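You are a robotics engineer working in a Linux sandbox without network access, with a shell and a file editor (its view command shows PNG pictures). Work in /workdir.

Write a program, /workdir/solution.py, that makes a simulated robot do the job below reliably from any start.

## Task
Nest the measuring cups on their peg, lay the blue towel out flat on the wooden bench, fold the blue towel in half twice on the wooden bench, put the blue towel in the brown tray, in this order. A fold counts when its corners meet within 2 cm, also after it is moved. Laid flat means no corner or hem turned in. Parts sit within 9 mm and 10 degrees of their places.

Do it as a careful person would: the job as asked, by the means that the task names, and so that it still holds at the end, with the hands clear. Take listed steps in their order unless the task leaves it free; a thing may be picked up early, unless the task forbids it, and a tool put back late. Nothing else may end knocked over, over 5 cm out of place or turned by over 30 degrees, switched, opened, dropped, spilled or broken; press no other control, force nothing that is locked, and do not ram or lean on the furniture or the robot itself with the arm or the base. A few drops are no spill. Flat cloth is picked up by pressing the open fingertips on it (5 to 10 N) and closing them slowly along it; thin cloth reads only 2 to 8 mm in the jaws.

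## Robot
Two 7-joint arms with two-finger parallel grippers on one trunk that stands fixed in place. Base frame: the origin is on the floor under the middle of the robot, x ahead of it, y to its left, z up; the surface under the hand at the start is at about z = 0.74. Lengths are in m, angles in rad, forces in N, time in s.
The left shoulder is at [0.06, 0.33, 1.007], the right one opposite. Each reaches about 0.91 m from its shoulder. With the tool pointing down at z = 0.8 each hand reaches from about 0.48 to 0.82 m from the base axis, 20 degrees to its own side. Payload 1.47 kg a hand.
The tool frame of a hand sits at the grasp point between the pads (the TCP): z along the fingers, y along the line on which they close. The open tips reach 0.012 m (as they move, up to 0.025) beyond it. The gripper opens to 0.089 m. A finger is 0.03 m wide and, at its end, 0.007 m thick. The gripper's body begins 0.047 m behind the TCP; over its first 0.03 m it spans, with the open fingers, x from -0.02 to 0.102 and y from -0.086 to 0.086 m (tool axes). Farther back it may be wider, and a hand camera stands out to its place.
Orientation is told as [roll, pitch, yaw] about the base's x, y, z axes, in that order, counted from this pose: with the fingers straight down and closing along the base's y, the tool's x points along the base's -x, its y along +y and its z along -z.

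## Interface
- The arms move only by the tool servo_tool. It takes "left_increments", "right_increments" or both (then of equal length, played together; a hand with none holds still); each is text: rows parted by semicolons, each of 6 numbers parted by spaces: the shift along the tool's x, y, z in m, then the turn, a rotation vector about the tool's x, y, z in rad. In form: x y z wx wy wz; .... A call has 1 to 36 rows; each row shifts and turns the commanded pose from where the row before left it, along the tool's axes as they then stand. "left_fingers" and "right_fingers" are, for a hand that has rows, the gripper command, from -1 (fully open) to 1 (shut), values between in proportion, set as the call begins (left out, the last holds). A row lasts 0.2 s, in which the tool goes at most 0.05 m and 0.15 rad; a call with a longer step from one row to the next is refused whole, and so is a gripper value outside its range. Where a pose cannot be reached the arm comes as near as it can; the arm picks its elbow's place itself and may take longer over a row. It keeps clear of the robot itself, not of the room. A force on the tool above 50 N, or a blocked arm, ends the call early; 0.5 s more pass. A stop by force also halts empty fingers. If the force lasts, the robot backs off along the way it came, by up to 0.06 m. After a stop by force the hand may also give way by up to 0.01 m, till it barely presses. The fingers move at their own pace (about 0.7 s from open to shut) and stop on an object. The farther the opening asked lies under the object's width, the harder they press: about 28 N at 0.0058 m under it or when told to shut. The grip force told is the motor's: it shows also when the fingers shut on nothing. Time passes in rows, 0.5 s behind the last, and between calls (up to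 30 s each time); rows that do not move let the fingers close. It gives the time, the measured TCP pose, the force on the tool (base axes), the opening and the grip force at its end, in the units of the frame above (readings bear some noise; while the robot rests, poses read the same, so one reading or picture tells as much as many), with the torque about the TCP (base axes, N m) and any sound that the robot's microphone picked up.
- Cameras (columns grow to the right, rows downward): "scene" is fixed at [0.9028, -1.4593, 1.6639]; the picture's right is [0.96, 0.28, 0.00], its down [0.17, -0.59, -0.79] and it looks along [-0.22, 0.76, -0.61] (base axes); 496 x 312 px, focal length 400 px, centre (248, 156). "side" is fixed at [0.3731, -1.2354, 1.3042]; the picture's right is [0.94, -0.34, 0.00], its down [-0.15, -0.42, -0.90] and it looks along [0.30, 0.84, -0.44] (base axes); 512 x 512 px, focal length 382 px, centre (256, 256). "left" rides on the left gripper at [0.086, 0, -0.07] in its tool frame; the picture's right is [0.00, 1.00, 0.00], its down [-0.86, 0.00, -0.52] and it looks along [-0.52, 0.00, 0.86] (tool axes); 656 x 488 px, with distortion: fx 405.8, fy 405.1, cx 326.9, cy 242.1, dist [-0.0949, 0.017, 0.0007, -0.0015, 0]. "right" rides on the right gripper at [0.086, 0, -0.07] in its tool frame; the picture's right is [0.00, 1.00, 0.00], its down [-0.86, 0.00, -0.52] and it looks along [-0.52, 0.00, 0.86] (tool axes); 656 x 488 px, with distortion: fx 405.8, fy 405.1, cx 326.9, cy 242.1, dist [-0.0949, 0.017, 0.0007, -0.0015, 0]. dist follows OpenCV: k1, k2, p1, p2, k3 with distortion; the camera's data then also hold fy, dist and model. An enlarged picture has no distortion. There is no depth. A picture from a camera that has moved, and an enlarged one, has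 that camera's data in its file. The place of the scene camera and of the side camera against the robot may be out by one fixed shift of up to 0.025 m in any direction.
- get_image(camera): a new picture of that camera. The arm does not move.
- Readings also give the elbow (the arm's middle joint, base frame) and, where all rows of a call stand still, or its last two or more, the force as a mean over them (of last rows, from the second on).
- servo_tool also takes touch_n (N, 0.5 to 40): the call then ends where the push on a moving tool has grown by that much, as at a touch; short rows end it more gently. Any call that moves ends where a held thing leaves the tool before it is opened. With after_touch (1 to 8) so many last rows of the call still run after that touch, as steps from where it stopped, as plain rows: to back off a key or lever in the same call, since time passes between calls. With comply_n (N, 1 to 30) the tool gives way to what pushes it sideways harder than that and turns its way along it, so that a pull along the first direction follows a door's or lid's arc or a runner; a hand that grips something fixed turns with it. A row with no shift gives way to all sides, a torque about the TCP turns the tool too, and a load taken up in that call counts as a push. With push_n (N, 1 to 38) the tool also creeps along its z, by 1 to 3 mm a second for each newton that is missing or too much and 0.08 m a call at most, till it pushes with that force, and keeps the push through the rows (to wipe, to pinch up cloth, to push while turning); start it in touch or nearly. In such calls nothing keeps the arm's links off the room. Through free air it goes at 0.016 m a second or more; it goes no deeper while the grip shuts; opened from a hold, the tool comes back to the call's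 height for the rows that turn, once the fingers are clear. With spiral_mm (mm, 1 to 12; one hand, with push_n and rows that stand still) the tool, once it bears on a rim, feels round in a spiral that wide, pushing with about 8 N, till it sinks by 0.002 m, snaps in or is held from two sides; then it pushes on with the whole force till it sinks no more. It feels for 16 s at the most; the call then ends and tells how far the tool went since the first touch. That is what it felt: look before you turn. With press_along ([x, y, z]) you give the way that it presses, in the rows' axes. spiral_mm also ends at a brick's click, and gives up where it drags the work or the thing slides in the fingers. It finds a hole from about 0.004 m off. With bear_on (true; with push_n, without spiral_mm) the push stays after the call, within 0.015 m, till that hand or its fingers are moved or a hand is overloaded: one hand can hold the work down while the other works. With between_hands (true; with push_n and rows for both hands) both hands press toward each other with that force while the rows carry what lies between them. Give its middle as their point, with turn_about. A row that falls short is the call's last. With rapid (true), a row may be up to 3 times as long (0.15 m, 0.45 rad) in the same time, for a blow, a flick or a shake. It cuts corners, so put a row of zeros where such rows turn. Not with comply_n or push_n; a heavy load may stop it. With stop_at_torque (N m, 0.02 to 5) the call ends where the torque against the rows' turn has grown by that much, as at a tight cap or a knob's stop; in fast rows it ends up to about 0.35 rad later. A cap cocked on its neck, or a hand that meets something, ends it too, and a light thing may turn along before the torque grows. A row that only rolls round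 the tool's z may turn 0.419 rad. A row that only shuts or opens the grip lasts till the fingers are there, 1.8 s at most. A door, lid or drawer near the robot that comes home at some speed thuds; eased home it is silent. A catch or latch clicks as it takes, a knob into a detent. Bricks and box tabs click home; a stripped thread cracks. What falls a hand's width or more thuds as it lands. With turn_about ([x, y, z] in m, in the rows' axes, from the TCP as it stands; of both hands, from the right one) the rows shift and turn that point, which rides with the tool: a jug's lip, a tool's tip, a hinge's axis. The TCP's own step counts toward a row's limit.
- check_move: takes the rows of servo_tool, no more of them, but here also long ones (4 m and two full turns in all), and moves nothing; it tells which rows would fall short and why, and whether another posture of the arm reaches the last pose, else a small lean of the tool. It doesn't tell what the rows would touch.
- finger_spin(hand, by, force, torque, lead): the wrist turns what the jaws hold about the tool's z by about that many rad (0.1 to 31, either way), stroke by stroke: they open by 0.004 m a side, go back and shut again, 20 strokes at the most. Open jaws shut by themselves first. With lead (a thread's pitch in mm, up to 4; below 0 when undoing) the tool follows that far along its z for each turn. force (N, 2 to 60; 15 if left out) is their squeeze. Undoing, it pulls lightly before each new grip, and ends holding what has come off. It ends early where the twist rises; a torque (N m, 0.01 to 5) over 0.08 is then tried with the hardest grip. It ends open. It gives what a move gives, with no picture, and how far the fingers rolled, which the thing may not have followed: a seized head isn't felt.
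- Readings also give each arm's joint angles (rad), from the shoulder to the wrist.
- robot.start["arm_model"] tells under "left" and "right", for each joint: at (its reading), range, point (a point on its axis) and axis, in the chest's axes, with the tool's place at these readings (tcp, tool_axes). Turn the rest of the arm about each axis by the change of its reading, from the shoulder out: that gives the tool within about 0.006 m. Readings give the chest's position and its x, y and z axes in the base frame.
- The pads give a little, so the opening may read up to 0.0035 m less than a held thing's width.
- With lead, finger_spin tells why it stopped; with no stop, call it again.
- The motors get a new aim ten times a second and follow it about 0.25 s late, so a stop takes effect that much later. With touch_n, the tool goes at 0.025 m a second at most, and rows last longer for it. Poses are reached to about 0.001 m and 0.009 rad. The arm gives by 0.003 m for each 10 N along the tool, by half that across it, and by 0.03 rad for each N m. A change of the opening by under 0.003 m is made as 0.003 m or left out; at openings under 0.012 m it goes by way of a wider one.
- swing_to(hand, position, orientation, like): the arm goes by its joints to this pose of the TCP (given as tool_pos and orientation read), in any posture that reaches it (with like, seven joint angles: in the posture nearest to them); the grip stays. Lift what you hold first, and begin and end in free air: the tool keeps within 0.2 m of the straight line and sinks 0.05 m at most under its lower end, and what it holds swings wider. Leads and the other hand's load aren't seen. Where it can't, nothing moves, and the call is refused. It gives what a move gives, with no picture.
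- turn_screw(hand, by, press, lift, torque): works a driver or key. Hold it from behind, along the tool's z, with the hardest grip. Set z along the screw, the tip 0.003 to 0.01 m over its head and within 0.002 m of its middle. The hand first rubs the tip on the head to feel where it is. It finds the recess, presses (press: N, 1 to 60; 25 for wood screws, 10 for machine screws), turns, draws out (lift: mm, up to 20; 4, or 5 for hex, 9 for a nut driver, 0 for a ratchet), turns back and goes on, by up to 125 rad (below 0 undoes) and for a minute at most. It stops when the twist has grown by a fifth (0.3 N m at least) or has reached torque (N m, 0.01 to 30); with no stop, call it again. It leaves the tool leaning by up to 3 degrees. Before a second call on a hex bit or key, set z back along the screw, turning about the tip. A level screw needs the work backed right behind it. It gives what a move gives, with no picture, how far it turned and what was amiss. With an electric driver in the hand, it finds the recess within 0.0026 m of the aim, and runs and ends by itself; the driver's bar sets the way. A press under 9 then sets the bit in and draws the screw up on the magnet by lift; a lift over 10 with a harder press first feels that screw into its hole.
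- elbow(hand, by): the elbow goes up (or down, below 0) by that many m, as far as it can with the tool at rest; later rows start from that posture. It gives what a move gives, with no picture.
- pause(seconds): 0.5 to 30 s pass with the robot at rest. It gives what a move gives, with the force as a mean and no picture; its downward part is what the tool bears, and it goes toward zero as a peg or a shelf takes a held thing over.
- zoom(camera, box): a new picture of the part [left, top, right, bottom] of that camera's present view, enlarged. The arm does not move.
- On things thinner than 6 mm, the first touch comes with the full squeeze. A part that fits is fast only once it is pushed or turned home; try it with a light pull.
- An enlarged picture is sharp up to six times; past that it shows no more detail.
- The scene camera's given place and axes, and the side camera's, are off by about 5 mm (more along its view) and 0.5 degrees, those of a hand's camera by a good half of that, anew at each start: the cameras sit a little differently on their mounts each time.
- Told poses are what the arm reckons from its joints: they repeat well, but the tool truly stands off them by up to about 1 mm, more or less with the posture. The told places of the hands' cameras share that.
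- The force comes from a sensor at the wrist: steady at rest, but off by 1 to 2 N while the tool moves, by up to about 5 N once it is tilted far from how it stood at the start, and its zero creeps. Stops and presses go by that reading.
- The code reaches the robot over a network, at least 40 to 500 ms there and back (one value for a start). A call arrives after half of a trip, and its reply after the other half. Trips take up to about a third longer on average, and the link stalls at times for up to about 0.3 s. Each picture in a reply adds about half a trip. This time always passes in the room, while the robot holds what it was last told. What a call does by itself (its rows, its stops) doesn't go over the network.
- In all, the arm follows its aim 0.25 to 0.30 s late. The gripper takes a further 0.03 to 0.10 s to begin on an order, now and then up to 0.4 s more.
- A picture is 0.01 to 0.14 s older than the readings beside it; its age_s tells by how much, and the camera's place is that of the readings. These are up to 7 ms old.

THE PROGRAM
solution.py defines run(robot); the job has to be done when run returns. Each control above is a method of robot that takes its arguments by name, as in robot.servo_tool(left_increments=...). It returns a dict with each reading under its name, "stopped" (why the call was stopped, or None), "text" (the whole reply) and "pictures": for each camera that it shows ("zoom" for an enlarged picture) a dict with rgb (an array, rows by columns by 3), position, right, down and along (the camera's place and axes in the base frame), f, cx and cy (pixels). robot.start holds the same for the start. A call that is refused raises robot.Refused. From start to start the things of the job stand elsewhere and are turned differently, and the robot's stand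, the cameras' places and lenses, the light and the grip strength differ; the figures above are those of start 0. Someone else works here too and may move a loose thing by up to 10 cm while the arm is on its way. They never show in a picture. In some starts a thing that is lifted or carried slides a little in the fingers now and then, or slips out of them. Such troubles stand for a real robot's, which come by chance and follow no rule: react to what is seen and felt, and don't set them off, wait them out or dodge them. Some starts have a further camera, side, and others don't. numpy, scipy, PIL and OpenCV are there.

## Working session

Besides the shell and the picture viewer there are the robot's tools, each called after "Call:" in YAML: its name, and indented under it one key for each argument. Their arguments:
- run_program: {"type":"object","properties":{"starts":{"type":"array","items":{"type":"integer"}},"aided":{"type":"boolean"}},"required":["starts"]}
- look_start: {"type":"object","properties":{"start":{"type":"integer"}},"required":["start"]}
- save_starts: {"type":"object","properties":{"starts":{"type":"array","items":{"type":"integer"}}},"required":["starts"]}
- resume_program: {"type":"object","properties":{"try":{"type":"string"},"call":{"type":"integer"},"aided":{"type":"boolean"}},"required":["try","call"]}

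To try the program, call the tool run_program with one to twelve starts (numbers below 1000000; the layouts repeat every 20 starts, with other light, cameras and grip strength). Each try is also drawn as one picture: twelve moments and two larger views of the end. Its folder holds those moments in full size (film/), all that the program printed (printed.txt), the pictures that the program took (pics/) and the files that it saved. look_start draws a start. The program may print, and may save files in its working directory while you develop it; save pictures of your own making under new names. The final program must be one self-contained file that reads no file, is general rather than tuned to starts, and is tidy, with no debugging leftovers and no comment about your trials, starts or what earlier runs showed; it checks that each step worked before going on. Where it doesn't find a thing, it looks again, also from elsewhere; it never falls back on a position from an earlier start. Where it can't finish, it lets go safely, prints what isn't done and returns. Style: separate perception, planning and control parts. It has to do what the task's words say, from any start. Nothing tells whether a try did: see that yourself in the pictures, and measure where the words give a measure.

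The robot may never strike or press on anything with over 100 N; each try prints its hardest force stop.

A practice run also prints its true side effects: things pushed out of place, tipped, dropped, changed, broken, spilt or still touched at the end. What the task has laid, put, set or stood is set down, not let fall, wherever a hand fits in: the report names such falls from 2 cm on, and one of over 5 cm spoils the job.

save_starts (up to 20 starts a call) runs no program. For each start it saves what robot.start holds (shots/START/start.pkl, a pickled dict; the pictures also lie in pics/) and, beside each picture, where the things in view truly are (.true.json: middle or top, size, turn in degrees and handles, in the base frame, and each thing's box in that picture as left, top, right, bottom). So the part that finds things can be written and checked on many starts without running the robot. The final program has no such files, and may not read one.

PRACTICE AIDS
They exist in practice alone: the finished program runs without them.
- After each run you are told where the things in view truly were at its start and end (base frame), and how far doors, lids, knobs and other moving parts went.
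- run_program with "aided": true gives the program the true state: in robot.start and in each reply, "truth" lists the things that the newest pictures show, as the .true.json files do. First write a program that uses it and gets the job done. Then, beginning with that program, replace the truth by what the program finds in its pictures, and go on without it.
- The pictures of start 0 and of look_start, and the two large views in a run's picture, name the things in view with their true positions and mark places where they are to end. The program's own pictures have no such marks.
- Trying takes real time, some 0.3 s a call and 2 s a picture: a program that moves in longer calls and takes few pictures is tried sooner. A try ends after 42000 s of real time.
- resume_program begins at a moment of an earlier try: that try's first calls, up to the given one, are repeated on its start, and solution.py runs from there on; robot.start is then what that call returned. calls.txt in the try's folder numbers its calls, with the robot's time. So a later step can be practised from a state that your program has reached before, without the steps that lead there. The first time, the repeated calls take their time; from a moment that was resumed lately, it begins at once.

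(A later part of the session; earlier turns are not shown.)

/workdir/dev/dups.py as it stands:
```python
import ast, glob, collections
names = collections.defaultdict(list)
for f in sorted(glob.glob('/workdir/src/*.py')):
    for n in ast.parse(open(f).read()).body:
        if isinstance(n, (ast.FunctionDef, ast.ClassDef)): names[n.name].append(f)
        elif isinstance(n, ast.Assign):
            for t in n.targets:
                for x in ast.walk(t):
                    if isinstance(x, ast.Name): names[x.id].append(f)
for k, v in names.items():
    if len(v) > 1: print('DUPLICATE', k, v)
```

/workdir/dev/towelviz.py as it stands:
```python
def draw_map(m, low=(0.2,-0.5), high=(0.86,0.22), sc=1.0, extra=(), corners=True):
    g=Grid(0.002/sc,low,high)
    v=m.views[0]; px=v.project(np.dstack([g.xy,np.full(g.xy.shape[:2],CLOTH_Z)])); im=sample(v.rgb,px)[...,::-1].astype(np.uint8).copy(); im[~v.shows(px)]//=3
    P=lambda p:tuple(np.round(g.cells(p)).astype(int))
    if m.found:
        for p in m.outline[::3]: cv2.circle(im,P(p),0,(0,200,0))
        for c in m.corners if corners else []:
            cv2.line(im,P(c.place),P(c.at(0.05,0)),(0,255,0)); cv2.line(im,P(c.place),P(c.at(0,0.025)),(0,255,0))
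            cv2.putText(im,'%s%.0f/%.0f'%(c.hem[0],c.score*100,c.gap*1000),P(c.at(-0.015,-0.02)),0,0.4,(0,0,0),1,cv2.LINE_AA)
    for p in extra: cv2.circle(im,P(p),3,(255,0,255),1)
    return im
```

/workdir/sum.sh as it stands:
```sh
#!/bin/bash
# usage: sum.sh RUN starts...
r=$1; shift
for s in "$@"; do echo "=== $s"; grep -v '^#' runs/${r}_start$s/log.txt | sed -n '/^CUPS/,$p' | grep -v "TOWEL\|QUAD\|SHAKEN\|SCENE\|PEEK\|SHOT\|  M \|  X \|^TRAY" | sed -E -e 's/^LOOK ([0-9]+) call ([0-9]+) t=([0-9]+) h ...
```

```bash
cd /workdir && ./sum.sh 042 74 75 66 | sed -E 's/ near \[([0-9]),([0-9])\] flat / n\1\2 /; s/CORNERS //; s/smooth (far|near) \[[^A-Z]*\]\)\]/sm-\1/; s/COVER [0-9.]+ (True|False)//; s/ c[0-9]+//' | cut -c1-170
```

```text
=== 74
CUPS True ATTEMPT 0 lane 0.031 width 0.431 [0.481 0.041] 0.0
L1 o0.32  blind 0.77 f [-1,-1] P0.0027/0.0035 S0.336
L2 o0.52  edge 0.22 f [1,1] P0.0024/0.0027 S0.336
L3 o0.5  hem -0.38 f [-1,-1] P0.0027/0.0027 S0.264  
L4 o0.76  sm-far
L5 o1.0  [[4,6,0],[18,20,0],[-1,0,0],[10,9,12]] n03 False  sm-near
L6 o1.0  [[2,6,0],[18,20,0],[0,1,0],[4,4,9]] n03 False  hem -0.83 f [-1,-1] P0.0016/0.0027 S0.297  
L7 o0.81  sm-far
L8 o1.0  [[0,4,0],[12,18,15],[5,3,6],[12,19,0]] n12 False  sm-near
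L9 o1.0  [[3,2,0],[8,12,15],[3,3,4],[14,20,0]] n12 False  hem -0.93 f [1,1] P0.0019/0.0008 S0.297  
L10 o0.44  blind 0.50 f [1,1] P0.0024/0.0027 S0.31
L11 o0.54  edge -0.06 f [-1,-1] P0.0019/0.0027 S0.198
L12 o0.6  hem -0.92 f [1,1] P0.0019/0.0
L13 o0.59  edge -0.17 f [-1,-1] P0.0032/0.0041 S0.217
L14 o0.54  edge -0.19 f [-1,-1] P0.0041/0.0041 S0.237
L15 o0.54  edge -0.19 f [-1,-1] P0.0035/0.0049  trail left
L16 o0.29  blind 1.09 f [1,1] P0.0035/0.0049 S0.314
L17 o0.38  edge 0.07 f [-1,-1] P0.0027/0.0032 S0.2
L18 o0.38  hem -0.30 f [-1,-1] lean [(0.0),(0.07)] P0.0032/0.0027 S0.295  
L19 o0.8  sm-far
L20 o1.0  [[2,3,0],[25,26,0],[-2,0,0],[8,4,11]] n03 False  edge -0.25 f [-1,-1] P0.0027/0.0024 S0.257
L21 o0.68  hem -0.34 f [-1,-1] lean [(0.0),(0.07)] P0.0032/0.0019 S0.297  
L22 o0.82  sm-far
L23 o1.0  [[4,3,8],[8,7,15],[1,6,3],[2,4,0]] n03 True  sm-near
L24 o1.0  [[2,1,5],[9,8,15],[1,6,3],[2,3,0]] n03 True  CURLS [4,5,6,14]  fold1 P0.0024/0.0027
L25 o0.51 ERR fold1 max4 337 top 0.751 RESULT 1 -> 2 t=1196 white short [8,4] tray 0.00  fold2  CLOSED 0.0041  CLASP 0.0043
L26 o0.26 ERR fold2 max4 22 top 0.757 RESULT 2 -> 0 t=1653 white short [20] tray 0.00 ATTEMPT 1 lane 0.031 width 0.431 [0.481 0.041] 0.0
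L27 o0.26  edge -0.17 f [1,1] P0.0041/0.0027  trail right
L28 o0.39  edge 0.43 f [1,1] P0.0019/0.0081 S0.241
L29 o0.43  edge 0.16 f [-1,-1] P0.0024/0.0024 S0.335
L30 o0.66  hem -0.86 f [1,1] P0.0024/0.0027 S0.287  
L31 o0.76  sm-far
L32 o1.0  [[1,1,5],[18,19,17],[7,0,0],[-2,1,3]] n12 False  sm-near
L33 o1.0  [[2,1,6],[13,15,18],[4,-1,0],[-2,1,3]] n12 True  CURLS [23,4,4,2]  hem -0.96 f [-1,-1] P0.0027/0.0019 S0.295  
L34 o0.84  sm-far
L35 o1.0  [[0,3,0],[2,3,0],[2,0,1],[3,3,0]] n03 True  sm-near
L36 o1.0  [[0,3,0],[2,4,0],[2,0,1],[1,2,0]] n03 True  CURLS [2,3,4,2]  fold1 P0.0027/0.0024
L37 o0.51 ERR fold1 max4 340 top 0.764 RESULT 1 -> 0 t=2071 white short [5,5] tray 0.00 ATTEMPT 2 lane 0.031 width 0.431 [0.481 0.041] 0.0
L38 o0.51  hem -0.96 f [1,1] P0.0027/0.0032 S0.296
L39 o0.28  edge 0.18 f [1,1] P0.0035/0.0073  trail left
L40 o0.27  blind 0.89 f [-1,-1] P0.0032/0.0049 S0.228
L41 o0.31  edge 0.52 f [1,1] P0.0035/0.0027 S0.326
L42 o0.58  hem -0.93 f [1,1] P0.0027/0.0024 S0.297  
L43 o0.8  sm-far
L44 o1.0  [[7,3,0],[19,21,17],[-2,3,0],[2,4,4]] n03 False  sm-near
L45 o1.0  [[6,2,0],[20,22,17],[-1,3,0],[1,4,4]] n03 False  hem -0.86 f [-1,-1] P0.0016/0.0027 S0.296  
L46 o0.84  sm-far
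L47 o1.0  [[-1,2,0],[6,1,0],[3,8,0],[2,2,0]] n12 False  sm-near
L48 o1.0  [[0,3,0],[4,2,0],[0,7,0],[2,3,0]] n12 True  hem -0.91 f [1,1] P0.0019/0.0027 S0.296  
L49 o0.79  sm-far
L50 o1.0  [[2,0,0],[2,2,0],[4,5,0],[0,3,0]] n12 True  sm-near
L51 o1.0  [[3,-1,0],[1,0,0],[2,5,0],[1,3,0]] n12 True  CURLS [5,2,3,2]  fold1 P0.0027/0.0024
L52 o0.51 ERR fold1 max4 338 top 0.749 RESULT 1 -> 2 t=2617 blue short [6,11] tray 0.00  fold2  CLOSED 0.0041  CLASP 0.0043
L53 o0.26 ERR fold2 max4 21 top 0.775 RESULT 2 -> 0 t=2681 blue short [23] tray 0.00 ATTEMPT 3 lane 0.031 width 0.431 [0.481 0.041] 0.0
L54 o0.26  edge -0.19 f [1,1] P0.0041/0.0027  trail right
L55 o0.32  blind 0.66 f [-1,-1] P0.0041/0.0032 S0.316
L56 o0.47  blind 0.66 f [1,1] P0.0032/0.0024 S0.224
L57 o0.69  edge -0.26 f [1,1] P0.0041/0.0049 S0.261
L58 o0.59  edge -0.14 f [-1,-1] P0.0024/0.0027 S0.265
L59 o0.69  hem -0.39 f [-1,-1] P0.0027/0.0024 S0.295  
L60 o0.78  sm-far
L61 o1.0  [[5,3,1],[9,12,21],[1,4,4],[6,8,11]] n03 True  sm-near
L62 o1.0  [[4,2,0],[8,12,21],[1,4,4],[5,8,11]] n03 True  CURLS [14,5,5,18]  hem -0.93 f [-1,-1] P0.0019/0.0024 S0.295  
L63 o0.81  sm-far
L64 o1.0  [[2,0,1],[3,1,0],[2,6,0],[2,4,0]] n12 True  sm-near
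L65 o1.0  [[2,0,1],[1,2,0],[0,6,0],[4,4,0]] n12 True  CURLS [5,2,6,2]  fold1 P0.0032/0.0027
L66 o0.51 ERR fold1 max4 335 top 0.762 RESULT 1 -> 2 t=3210 blue short [8,10] tray 0.00  fold2  CLOSED 0.0041  CLASP 0.0049
L67 o0.26 ERR fold2 max4 26 top 0.771 RESULT 2 -> 3 t=3270 blue short [18] tray 0.00  carry [0.525 0.039] [0.997 0.081]  SCOOP 0.0049
L68 o0.26 ERR tray max4 16 top 0.77 RESULT 3 -> 4 t=3310 blue short [8] tray 1.00 END () t=3315 

=== 75
CUPS True ATTEMPT 0 lane -0.021 width 0.452 [ 0.481 -0.001] 0.0
L1 o0.28  blind 0.83 f [-1,-1] P0.004/0.0073 S0.336
L2 o0.48  edge 0.13 f [1,1] P0.0033/0.0026 S0.199
L3 o0.47  hem -0.87 f [1,1] P0.0017/0.0033 S0.279  
L4 o0.76  sm-far
L5 o0.99  [[11,4,0],[2,6,9],[-7,-4,0],[6,-2,0]] n03 True  sm-near
L6 o1.0  [[7,3,0],[1,7,9],[-4,-4,0],[5,-1,0]] n03 True  CURLS [5,9,0,9]  fold1 P0.0026/0.0026
L7 o0.51 ERR fold1 max4 341 top 0.75 RESULT 1 -> 2 t=407 white short [7,8] tray 0.00  fold2  CLOSED 0.004  CLASP 0.004
L8 o0.26 ERR fold2 max4 25 top 0.765 RESULT 2 -> 0 t=841 white short [25] tray 0.00 ATTEMPT 1 lane -0.021 width 0.452 [ 0.481 -0.001] 0.0
L9 o0.26  edge -0.16 f [1,1] P0.0007/0.0096
L10 o0.26  edge -0.16 f [-1,-1] P0.0023/0.0083  trail left
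L11 o0.2  none  PINCH {'left': 0.002} [27.6]  trail left
L12 o0.34  blind 0.80 f [-1,-1] P0.0033/0.0023 S0.274
L13 o0.56  hem -0.84 f [1,1] P0.0033/0.0026 S0.295  
L14 o0.8  sm-far
L15 o1.0  [[4,1,0],[16,16,0],[-4,5,0],[8,10,7]] n03 False  sm-near
L16 o1.0  [[2,1,0],[15,16,0],[-3,6,0],[8,10,7]] n03 False  hem -0.86 f [-1,-1] P0.002/0.002 S0.296  
L17 o0.85  sm-far
L18 o1.0  [[0,-3,3],[7,5,11],[5,8,4],[2,9,0]] n12 True  sm-near
L19 o1.0  [[1,-3,3],[4,3,10],[4,7,3],[3,9,0]] n12 True  CURLS [8,8,1,9]  fold1 P0.0026/0.0026
L20 o0.5 ERR fold1 max4 341 top 0.754 RESULT 1 -> 2 t=1270 blue short [12,9] tray 0.00  fold2  CLOSED 0.004  CLASP 0.0043
L21 o0.26 ERR fold2 max4 15 top 0.759 RESULT 2 -> 0 t=1331 blue short [16] tray 0.00 ATTEMPT 2 lane -0.021 width 0.452 [ 0.481 -0.001] 0.0
L22 o0.26  edge -0.20 f [1,1] P0.0023/0.0026 S0.194
L23 o0.49  edge -0.21 f [-1,-1] P0.0036/0.0026 S0.222
L24 o0.49  hem -0.96 f [1,1] P0.0033/0.0023 S0.287  
L25 o0.78  sm-far
L26 o1.0  [[-2,-5,0],[6,2,7],[6,7,0],[5,7,0]] n12 True  sm-near
L27 o0.99  [[-3,-5,0],[4,3,7],[3,7,0],[3,8,0]] n12 True  CURLS [8,8,0,8]  fold1 P0.0026/0.0026
L28 o0.5 ERR fold1 max4 338 top 0.75 RESULT 1 -> 2 t=1585 blue short [11,6] tray 0.00  fold2  CLOSED 0.0036  CLASP 0.0043
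L29 o0.26 ERR fold2 max4 17 top 0.764 RESULT 2 -> 0 t=1646 blue short [20] tray 0.00 ATTEMPT 3 lane -0.021 width 0.452 [ 0.481 -0.001] 0.0
L30 o0.26  edge -0.20 f [1,1] P0.005/0.0026  trail right
L31 o0.42  edge 0.27 f [1,1] P0.0023/0.0026 S0.248
L32 o0.43  edge -0.08 f [-1,-1] P0.0023/0.0026 S0.232
L33 o0.6  hem -0.39 f [-1,-1] P0.0036/0.0033 S0.264  
L34 o0.67  sm-far
L35 o0.9  [[-91,-20,17],[-43,-12,10],[49,3,2],[91,19,7]] n03 False  hem -0.97 f [-1,-1] P0.0026/0.0023 S0.262  
L36 o0.61  hem -0.42 f [-1,-1] P0.004/0.0023 S0.248  
L37 o0.68  sm-far
L38 o0.9  [[16,37,23],[-7,24,4],[-2,7,1],[8,7,10]] n03 False  hem -0.90 f [1,1] P0.0026/0.0026 S0.266  
L39 o0.73  sm-far
L40 o0.9  [[7,33,3],[-5,25,5],[-1,4,0],[7,7,8]] n03 False  edge -0.24 f [1,1] P0.0023/0.0033 S0.262
L41 o0.59  hem -0.95 f [1,1] P0.0026/0.0033 S0.222  
L42 o0.66  hem -0.45 f [-1,-1] P0.0033/0.0023 S0.23  
L43 o0.65  sm-far
L44 o0.87  [[-8,4,2],[-79,100,1],[151,6,0],[-2,4,0]] n12 False  hem -0.94 f [-1,-1] P0.0026/0.002 S0.296  
L45 o0.78  sm-far
L46 o1.0  [[1,2,0],[1,-5,0],[1,6,2],[5,10,6]] n03 True  sm-near
L47 o1.0  [[0,2,0],[1,-4,0],[3,6,2],[4,9,6]] n03 True  CURLS [2,12,1,7]  fold1 P0.0033/0.0026
L48 o0.51 ERR fold1 max4 337 top 0.761 RESULT 1 -> 2 t=2356 white short [5,6] tray 0.00  fold2  CLOSED 0.004  CLASP 0.0043
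L49 o0.26 ERR fold2 max4 12 top 0.759 RESULT 2 -> 3 t=2422 white short [4] tray 0.00  carry [ 0.524 -0.01 ] [0.996 0.089]  SCOOP 0.0043
L50 o0.26 ERR tray max4 6 top 0.763 RESULT 3 -> 4 t=2460 white short [6] tray 1.00 END () t=2464 

=== 66
CUPS True ATTEMPT 0 lane -0.079 width 0.470 [ 0.481 -0.049] 0.0
L1 o0.26  blind 0.93 f [-1,-1] P0.0052/0.0112 S0.335
L2 o0.45  hem -0.76 f [1,1] P0.0024/0.0044 S0.26  
L3 o0.66  sm-far
L4 o0.86  [[-1,22,1],[47,-8,7],[-1,3,0],[1,6,0]] n03 False  hem -0.89 f [-1,-1] P0.0/0.0024
L5 o0.84  [[-3,22,1],[50,-9,3],[4,12,3],[-1,10,0]] n03 False  hem -0.45 f [1,1] P0.002/0.0
L6 o0.84  [[-7,34,2],[37,-18,11],[2,5,4],[-4,21,0]] n03 False  edge -0.26 f [-1,-1] P0.002/0.0028 S0.27
L7 o0.61  edge -0.25 f [-1,-1] P0.002/0.0048 S0.265
L8 o0.44  edge -0.23 f [-1,-1] P0.0036/0.004 S0.241
L9 o0.32  edge 0.06 f [1,1] P0.0028/0.0024 S0.337
L10 o0.56  edge -0.25 f [-1,-1] P0.0024/0.0028 S0.252
L11 o0.61  hem -0.93 f [1,1] P0.002/0.0028 S0.288  
L12 o0.74  sm-far
L13 o1.0  [[3,0,0],[43,38,14],[2,2,0],[0,7,0]] n03 False  hem -0.91 f [1,1] P0.0024/0.0024 S0.295  
L14 o0.8  sm-far
L15 o1.0  [[1,1,0],[46,37,17],[2,1,0],[1,7,0]] n03 False  edge -0.24 f [-1,-1] P0.002/0.0032 S0.257
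L16 o0.68  hem -0.90 f [1,1] P0.0028/0.004 S0.297  
L17 o0.79  sm-far
L18 o1.0  [[-1,0,0],[9,7,20],[1,1,0],[1,6,0]] n03 True  sm-near
L19 o1.0  [[0,-1,0],[7,8,20],[1,2,0],[0,6,0]] n03 True  CURLS [5,1,2,19]  hem -0.95 f [-1,-1] P0.0016/0.002 S0.295  
L20 o0.74  sm-far
L21 o1.0  [[-3,-1,1],[2,-2,0],[5,6,0],[0,4,6]] n12 True  sm-near
L22 o1.0  [[-3,-1,1],[3,-1,0],[4,5,0],[2,5,6]] n12 True  CURLS [5,3,8,0]  fold1 P0.0028/0.0032
L23 o0.51 ERR fold1 max4 338 top 0.749 RESULT 1 -> 2 t=972 blue short [10,8] tray 0.00  fold2  CLOSED 0.004  CLASP 0.0044
L24 o0.26 ERR fold2 max4 14 top 0.758 RESULT 2 -> 3 t=1387 blue short [13] tray 0.00  carry [ 0.527 -0.054] [0.998 0.069]  SCOOP 0.0028
L25 o0.26 ERR tray max4 75 top 0.784 RESULT 3 -> 0 t=1421 blue short [29] tray 1.00 ATTEMPT 1 lane -0.079 width 0.470 [ 0.481 -0.049] 0.0
L26 o0.26  edge 1.31 f [1,1] lean [(0.15),(0.0)]  not reached
L27 o0.26  edge 2.46 f [1,1] lean [(0.3),(0.0)] P0.0032/0.0024 S0.197
L28 o0.31  edge 0.23 f [-1,-1] P0.0036/0.0028 S0.214
L29 o0.51  blind 0.50 f [1,1] P0.004/0.0024 S0.334
L30 o0.9  [[8,-12,0],[49,27,8],[8,22,13],[10,-4,9]] n01 False  edge -0.26 f [1,1] P0.0024/0.0024 S0.264
L31 o0.62  hem -0.91 f [1,1] P0.01/0.002 S0.285  
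L32 o0.77  sm-far
L33 o1.0  [[2,6,0],[17,23,0],[3,-1,6],[1,11,14]] n03 False  sm-near
L34 o1.0  [[0,6,0],[17,23,0],[3,0,7],[0,7,12]] n03 False  hem -0.93 f [1,1] P0.0008/0.0028 S0.295  
L35 o0.52  edge -0.08 f [-1,-1] P0.002/0.0032  trail left
L36 o0.33  blind 1.01 f [1,1] P0.0092/0.0032 S0.333
L37 o0.47  edge -0.13 f [-1,-1] P0.0104/0.0024 S0.281
L38 o0.79  hem -0.88 f [1,1] P0.002/0.0028 S0.295  
L39 o0.8  sm-far
L40 o0.99  [[2,27,0],[4,2,0],[4,8,0],[3,4,12]] n12 False  sm-near
L41 o0.99  [[3,29,0],[2,2,0],[4,8,0],[3,5,12]] n12 False  edge -0.26 f [1,1] P0.0032/0.0024 S0.257
L42 o0.69  hem -0.84 f [1,1] P0.002/0.0028 S0.296  
L43 o0.81  sm-far
L44 o1.0  [[0,2,0],[3,1,0],[5,7,2],[0,5,11]] n12 True  sm-near
L45 o1.0  [[-2,2,0],[5,2,0],[4,7,1],[1,6,12]] n12 True  CURLS [7,5,10,1]  fold1 P0.0028/0.0028
L46 o0.51 ERR fold1 max4 337 top 0.749 RESULT 1 -> 2 t=2172 blue short [9,12] tray 0.00  fold2  CLOSED 0.0064  CLASP 0.0044
L47 o0.26 ERR fold2 max4 12 top 0.757 RESULT 2 -> 3 t=2229 blue short [11] tray 0.00  carry [ 0.526 -0.057] [0.996 0.087]  SCOOP 0.0044
L48 o0.27 ERR tray max4 36 top 0.769 RESULT 3 -> 0 t=2264 blue short [30] tray 1.00 ATTEMPT 2 lane -0.079 width 0.470 [ 0.481 -0.049] 0.0
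L49 o0.27  none  PINCH {'right': 0.0036} [4.6]  trail right
L50 o0.22  blind 1.81 f [1,1] P0.002/0.006 S0.27
L51 o0.27  blind 0.68 f [1,1] P0.0076/0.0044 S0.258
L52 o0.27  edge 0.23 f [-1,-1] P0.0028/0.0016 S0.336
L53 o0.32  edge 0.11 f [1,1] P0.0028/0.0032 S0.335
L54 o0.77  edge -0.24 f [-1,-1] P0.0028/0.0024 S0.258
L55 o0.66  hem -0.43 f [-1,-1]  not reached
L56 o0.66  edge -0.24 f [-1,-1] P0.0036/0.0104 S0.259
L57 o0.6  edge -0.22 f [1,1] P0.0028/0.0024 S0.255
L58 o0.69  hem -0.45 f [-1,-1] P0.0/0.0028
L59 o0.71  edge -0.23 f [1,1] P0.004/0.0108 S0.265
L60 o0.64  hem -0.92 f [1,1] P0.0024/0.0028 S0.295  
L61 o0.79  sm-far
L62 o1.0  [[2,5,0],[19,22,0],[0,-3,0],[7,6,12]] n03 False  sm-near
L63 o1.0  [[2,4,0],[20,22,0],[1,-3,0],[6,3,11]] n03 False  hem -0.86 f [-1,-1] P0.0028/0.002 S0.296  
L64 o0.81  sm-far
L65 o1.0  [[1,3,0],[12,13,15],[5,3,1],[2,1,0]] n12 True  sm-near
L66 o1.0  [[2,3,0],[7,10,14],[2,2,1],[3,1,0]] n12 True  CURLS [13,4,4,4]  fold1 P0.0028/0.0028
L67 o0.51 ERR fold1 max4 339 top 0.757 RESULT 1 -> 2 t=2946 blue short [13,9] tray 0.00  fold2  CLOSED 0.0036  CLASP 0.0044
L68 o0.26 ERR fold2 max4 31 top 0.763 RESULT 2 -> 0 t=3008 blue short [24] tray 0.00 ATTEMPT 3 lane -0.079 width 0.470 [ 0.481 -0.049] 0.0
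L69 o0.26  edge -0.20 f [-1,-1] P0.0068/0.0032  trail right
L70 o0.33  blind 0.58 f [-1,-1] P0.002/0.0032 S0.228
L71 o0.41  blind 0.81 f [1,1] P0.0024/0.0036 S0.324
L72 o0.83  edge -0.25 f [-1,-1] P0.0024/0.0032 S0.267
L73 o0.69  hem -0.88 f [1,1] P0.002/0.0008 S0.296
L74 o0.16  blind 1.43 f [1,1] lean [(0.0),(0.3)] P0.0036/0.0044 S0.193
L75 o0.3  blind 0.59 f [-1,-1] P0.002/0.0036  trail left
L76 o0.28  edge 0.23 f [1,1] P0.0036/0.0028 S0.336
L77 o0.44  edge -0.12 f [1,1] P0.0032/0.0044 S0.278
L78 o0.37  edge -0.13 f [1,1] P0.004/0.0052 S0.283
L79 o0.37  blind 0.76 f [1,1] P0.0048/0.004 S0.182
L80 o0.31  blind 0.89 f [-1,-1] P0.0024/0.0024 S0.334
L81 o0.56  hem -0.90 f [1,1] P0.0036/0.0028 S0.281  
L82 o0.79  sm-far
L83 o0.96  [[4,-3,4],[1,1,11],[7,8,8],[3,10,0]] n03 False  sm-near
L84 o0.98  [[3,-6,4],[2,2,11],[5,8,8],[0,5,0]] n03 False  hem -0.95 f [-1,-1] P0.0032/0.002 S0.294  
L85 o0.78  sm-far
L86 o1.0  [[1,-1,0],[1,0,0],[1,6,0],[4,10,17]] n12 True  sm-near
L87 o1.0  [[2,-1,0],[-1,-1,0],[0,6,0],[5,12,18]] n12 True  CURLS [5,1,21,1]  hem -0.94 f [1,1] P0.0024/0.0
L88 o0.95  [[0,1,0],[5,-3,0],[4,11,1],[4,13,18]] n12 False  hem -0.42 f [-1,-1] P0.0024/0.002 S0.295  
L89 o0.85  sm-far
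L90 o1.0  [[3,2,4],[9,-1,10],[15,11,0],[10,7,-19]] n03 False  edge -0.23 f [-1,-1] P0.0024/0.0028 S0.257
L91 o0.65  hem -0.90 f [1,1] P0.002/0.002 S0.286  
L92 o0.79  sm-far
L93 o1.0  [[3,1,4],[5,8,14],[2,1,1],[0,8,0]] n03 True  sm-near
L94 o1.0  [[1,-1,3],[6,7,14],[2,2,1],[-1,7,0]] n03 True  CURLS [5,3,4,13]  fold1 P0.0028/0.0028
L95 o0.51 ERR fold1 max4 341 top 0.749 RESULT 1 -> 2 t=4010 white short [4,6] tray 0.00  fold2  CLOSED 0.004  CLASP 0.0044
L96 o0.26 ERR fold2 max4 20 top 0.761 RESULT 2 -> 0 t=4062 white short [18] tray 0.00 ATTEMPT 4 lane -0.079 width 0.470 [ 0.481 -0.049] 0.0
L97 o0.26  edge -0.11 f [-1,-1] P0.0064/0.0052  trail right
L98 o0.2  none  PINCH {'right': 0.0048} [2.7]  trail right
L99 o0.21  blind 1.16 f [1,1] lean [(0.3),(0.0)] P0.004/0.0044 S0.268
L100 o0.24  blind 0.71 f [1,1] P0.0028/0.0052 S0.255
L101 o0.25  blind 0.69 f [1,1] P0.0028/0.006  trail left
L102 o0.42  edge -0.15 f [1,1] P0.0048/0.0032 S0.252
L103 o0.42  edge -0.18 f [1,1] P0.0068/0.004 S0.266
L104 o0.33  edge -0.16 f [1,1] P0.006/0.0056 S0.268
L105 o0.33  edge -0.14 f [-1,-1] P0.0/0.0032
L106 o0.33  edge -0.06 f [1,1] P0.006/0.0092  trail left
L107 o0.28  none  PINCH {'right': 0.0096} [21.8]  trail right
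L108 o0.29  blind 1.25 f [1,1] P0.0028/0.002 S0.256
L109 o0.47  edge 0.03 f [-1,-1] P0.0044/0.0064 S0.291
L110 o0.59  edge -0.24 f [1,1] P0.0024/0.0024 S0.261
L111 o0.65  hem -0.88 f [1,1] P0.0024/0.0028 S0.297  
L112 o0.78  sm-far
L113 o0.99  [[2,0,3],[18,10,21],[5,6,8],[3,7,9]] n03 False  sm-near
L114 o1.0  [[1,0,4],[20,10,21],[5,6,7],[1,6,7]] n03 False  hem -0.88 f [-1,-1] P0.0028/0.0028 S0.296  
L115 o0.78  sm-far
L116 o1.0  [[-2,-2,0],[7,-1,0],[3,4,3],[1,5,0]] n12 True  sm-near
L117 o1.0  [[-1,-2,0],[6,-2,0],[2,4,4],[2,4,0]] n12 True  CURLS [6,5,4,0]  fold1 P0.0028/0.0028
L118 o0.52 ERR fold1 max4 341 top 0.75 RESULT 1 -> 2 t=4905 blue short [5,13] tray 0.00  fold2  CLOSED 0.004  CLASP 0.0044
L119 o0.26 ERR fold2 max4 16 top 0.759 RESULT 2 -> 3 t=4958 blue short [9] tray 0.00  carry [ 0.526 -0.057] [0.995 0.098]  SCOOP 0.0044
L120 o0.26 ERR tray max4 28 top 0.772 RESULT 3 -> 0 t=4993 blue short [26] tray 1.00 ATTEMPT 5 lane -0.079 width 0.470 [ 0.481 -0.049] 0.0
L121 o0.26  edge 1.47 f [1,1] lean [(0.3),(0.0)] P0.0036/0.008  trail left
L122 o0.22  blind 1.29 f [1,1] lean [(0.15),(0.0)] P0.004/0.0024 S0.306
L123 o0.22  blind 0.75 f [-1,-1] P0.0036/0.002 S0.228
L124 o0.71  edge -0.22 f [1,1] P0.0028/0.0024 S0.267
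L125 o0.66  hem -0.96 f [1,1] P0.0028/0.0028 S0.296  
L126 o0.79  sm-far
L127 o1.0  [[1,1,3],[6,4,8],[2,2,0],[4,8,7]] n03 True  sm-near
L128 o1.0  [[0,1,3],[7,3,8],[3,2,0],[2,7,7]] n03 True  CURLS [9,2,4,9]  fold1 P0.0032/0.0024
L129 o0.51 ERR fold1 max4 338 top 0.75 RESULT 1 -> 2 t=5321 white short [3,3] tray 0.00  fold2  CLOSED 0.0052  CLASP 0.0044
L130 o0.26 ERR fold2 max4 34 top 0.768 RESULT 2 -> 0 t=5376 white short [22] tray 0.00 END ('fold it in half again','put the towel in the tray') t=5379 
```

```bash
cd /workdir; ls; wc -l src/* dev/*.py; cat mk.sh mkt.sh
```

```text
__pycache__
cupsum.sh
dev
fl.sh
maps.py
mk.sh
mkt.sh
pics
runs
shots
shots.py
show.py
solution.py
src
src_bak_015
src_bak_029
src_bak_030
src_bak_032
src_bak_034
src_bak_035
src_bak_038
src_bak_039
src_bak_040
src_bak_042
src_bak_cups
start0
sum.sh
tmp
tools_sheet.py
   131 src/00_head.py
   253 src/20_vision.py
   242 src/30_cups.py
   104 src/35_bench.py
   228 src/37_towel.py
   138 src/40_plan.py
   173 src/42_plan_cups.py
   335 src/44_plan_towel.py
   179 src/50_control.py
   244 src/60_cupjob.py
   454 src/70_toweljob.py
    70 src/90_run.py
    45 dev/base.py
    16 dev/callpic.py
    28 dev/colours.py
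    20 dev/colours2.py
    23 dev/cupdata.py
    45 dev/dbg.py
    11 dev/dups.py
     0 dev/empty.py
    14 dev/exp1.py
    32 dev/exp2.py
    24 dev/exp3.py
    34 dev/exp4.py
    27 dev/exp5.py
    21 dev/exp6.py
    48 dev/exp_common.py
    28 dev/exp_cycles.py
    46 dev/fake.py
    42 dev/fit_dims.py
    51 dev/fit_fingers.py
     1 dev/force.py
    12 dev/fsheet.py
    23 dev/kin.py
    11 dev/lookpic.py
    10 dev/offline.py
   173 dev/old_control.py
    84 dev/proto_fold.py
    12 dev/run_cups.py
    30 dev/run_e1.py
    38 dev/run_e2.py
     6 dev/run_e3.py
    32 dev/run_e4.py
    19 dev/run_e5.py
    64 dev/run_e6.py
    99 dev/run_e7.py
     8 dev/run_t1.py
    16 dev/run_t2.py
    38 dev/run_t3.py
    39 dev/run_t4.py
    56 dev/run_t5.py
    21 dev/run_t6.py
    15 dev/shotpic.py
     3 dev/stack.py
     9 dev/t1.py
    13 dev/t2.py
     6 dev/t3.py
     9 dev/t4.py
    15 dev/t5.py
    10 dev/t6.py
    21 dev/t7.py
    15 dev/t8.py
    13 dev/t9.py
    16 dev/test_cups.py
    15 dev/test_grasp.py
    23 dev/test_mount.py
     9 dev/test_mount2.py
    25 dev/test_rect.py
   130 dev/towel_dbg.py
    11 dev/towelviz.py
     6 dev/truth.py
     7 dev/wsheet.py
    20 dev/zoommap.py
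  4289 total
#!/bin/bash
cd /workdir; cat "$@" > solution.py; python3 -m py_compile solution.py && date
python3 /workdir/dev/dups.py
#!/bin/bash
cd /workdir; ./mk.sh src/00* src/20* src/3* src/4* src/50* src/60* src/7* src/90* dev/dbg.py dev/towelviz.py dev/towel_dbg.py "$@"
```

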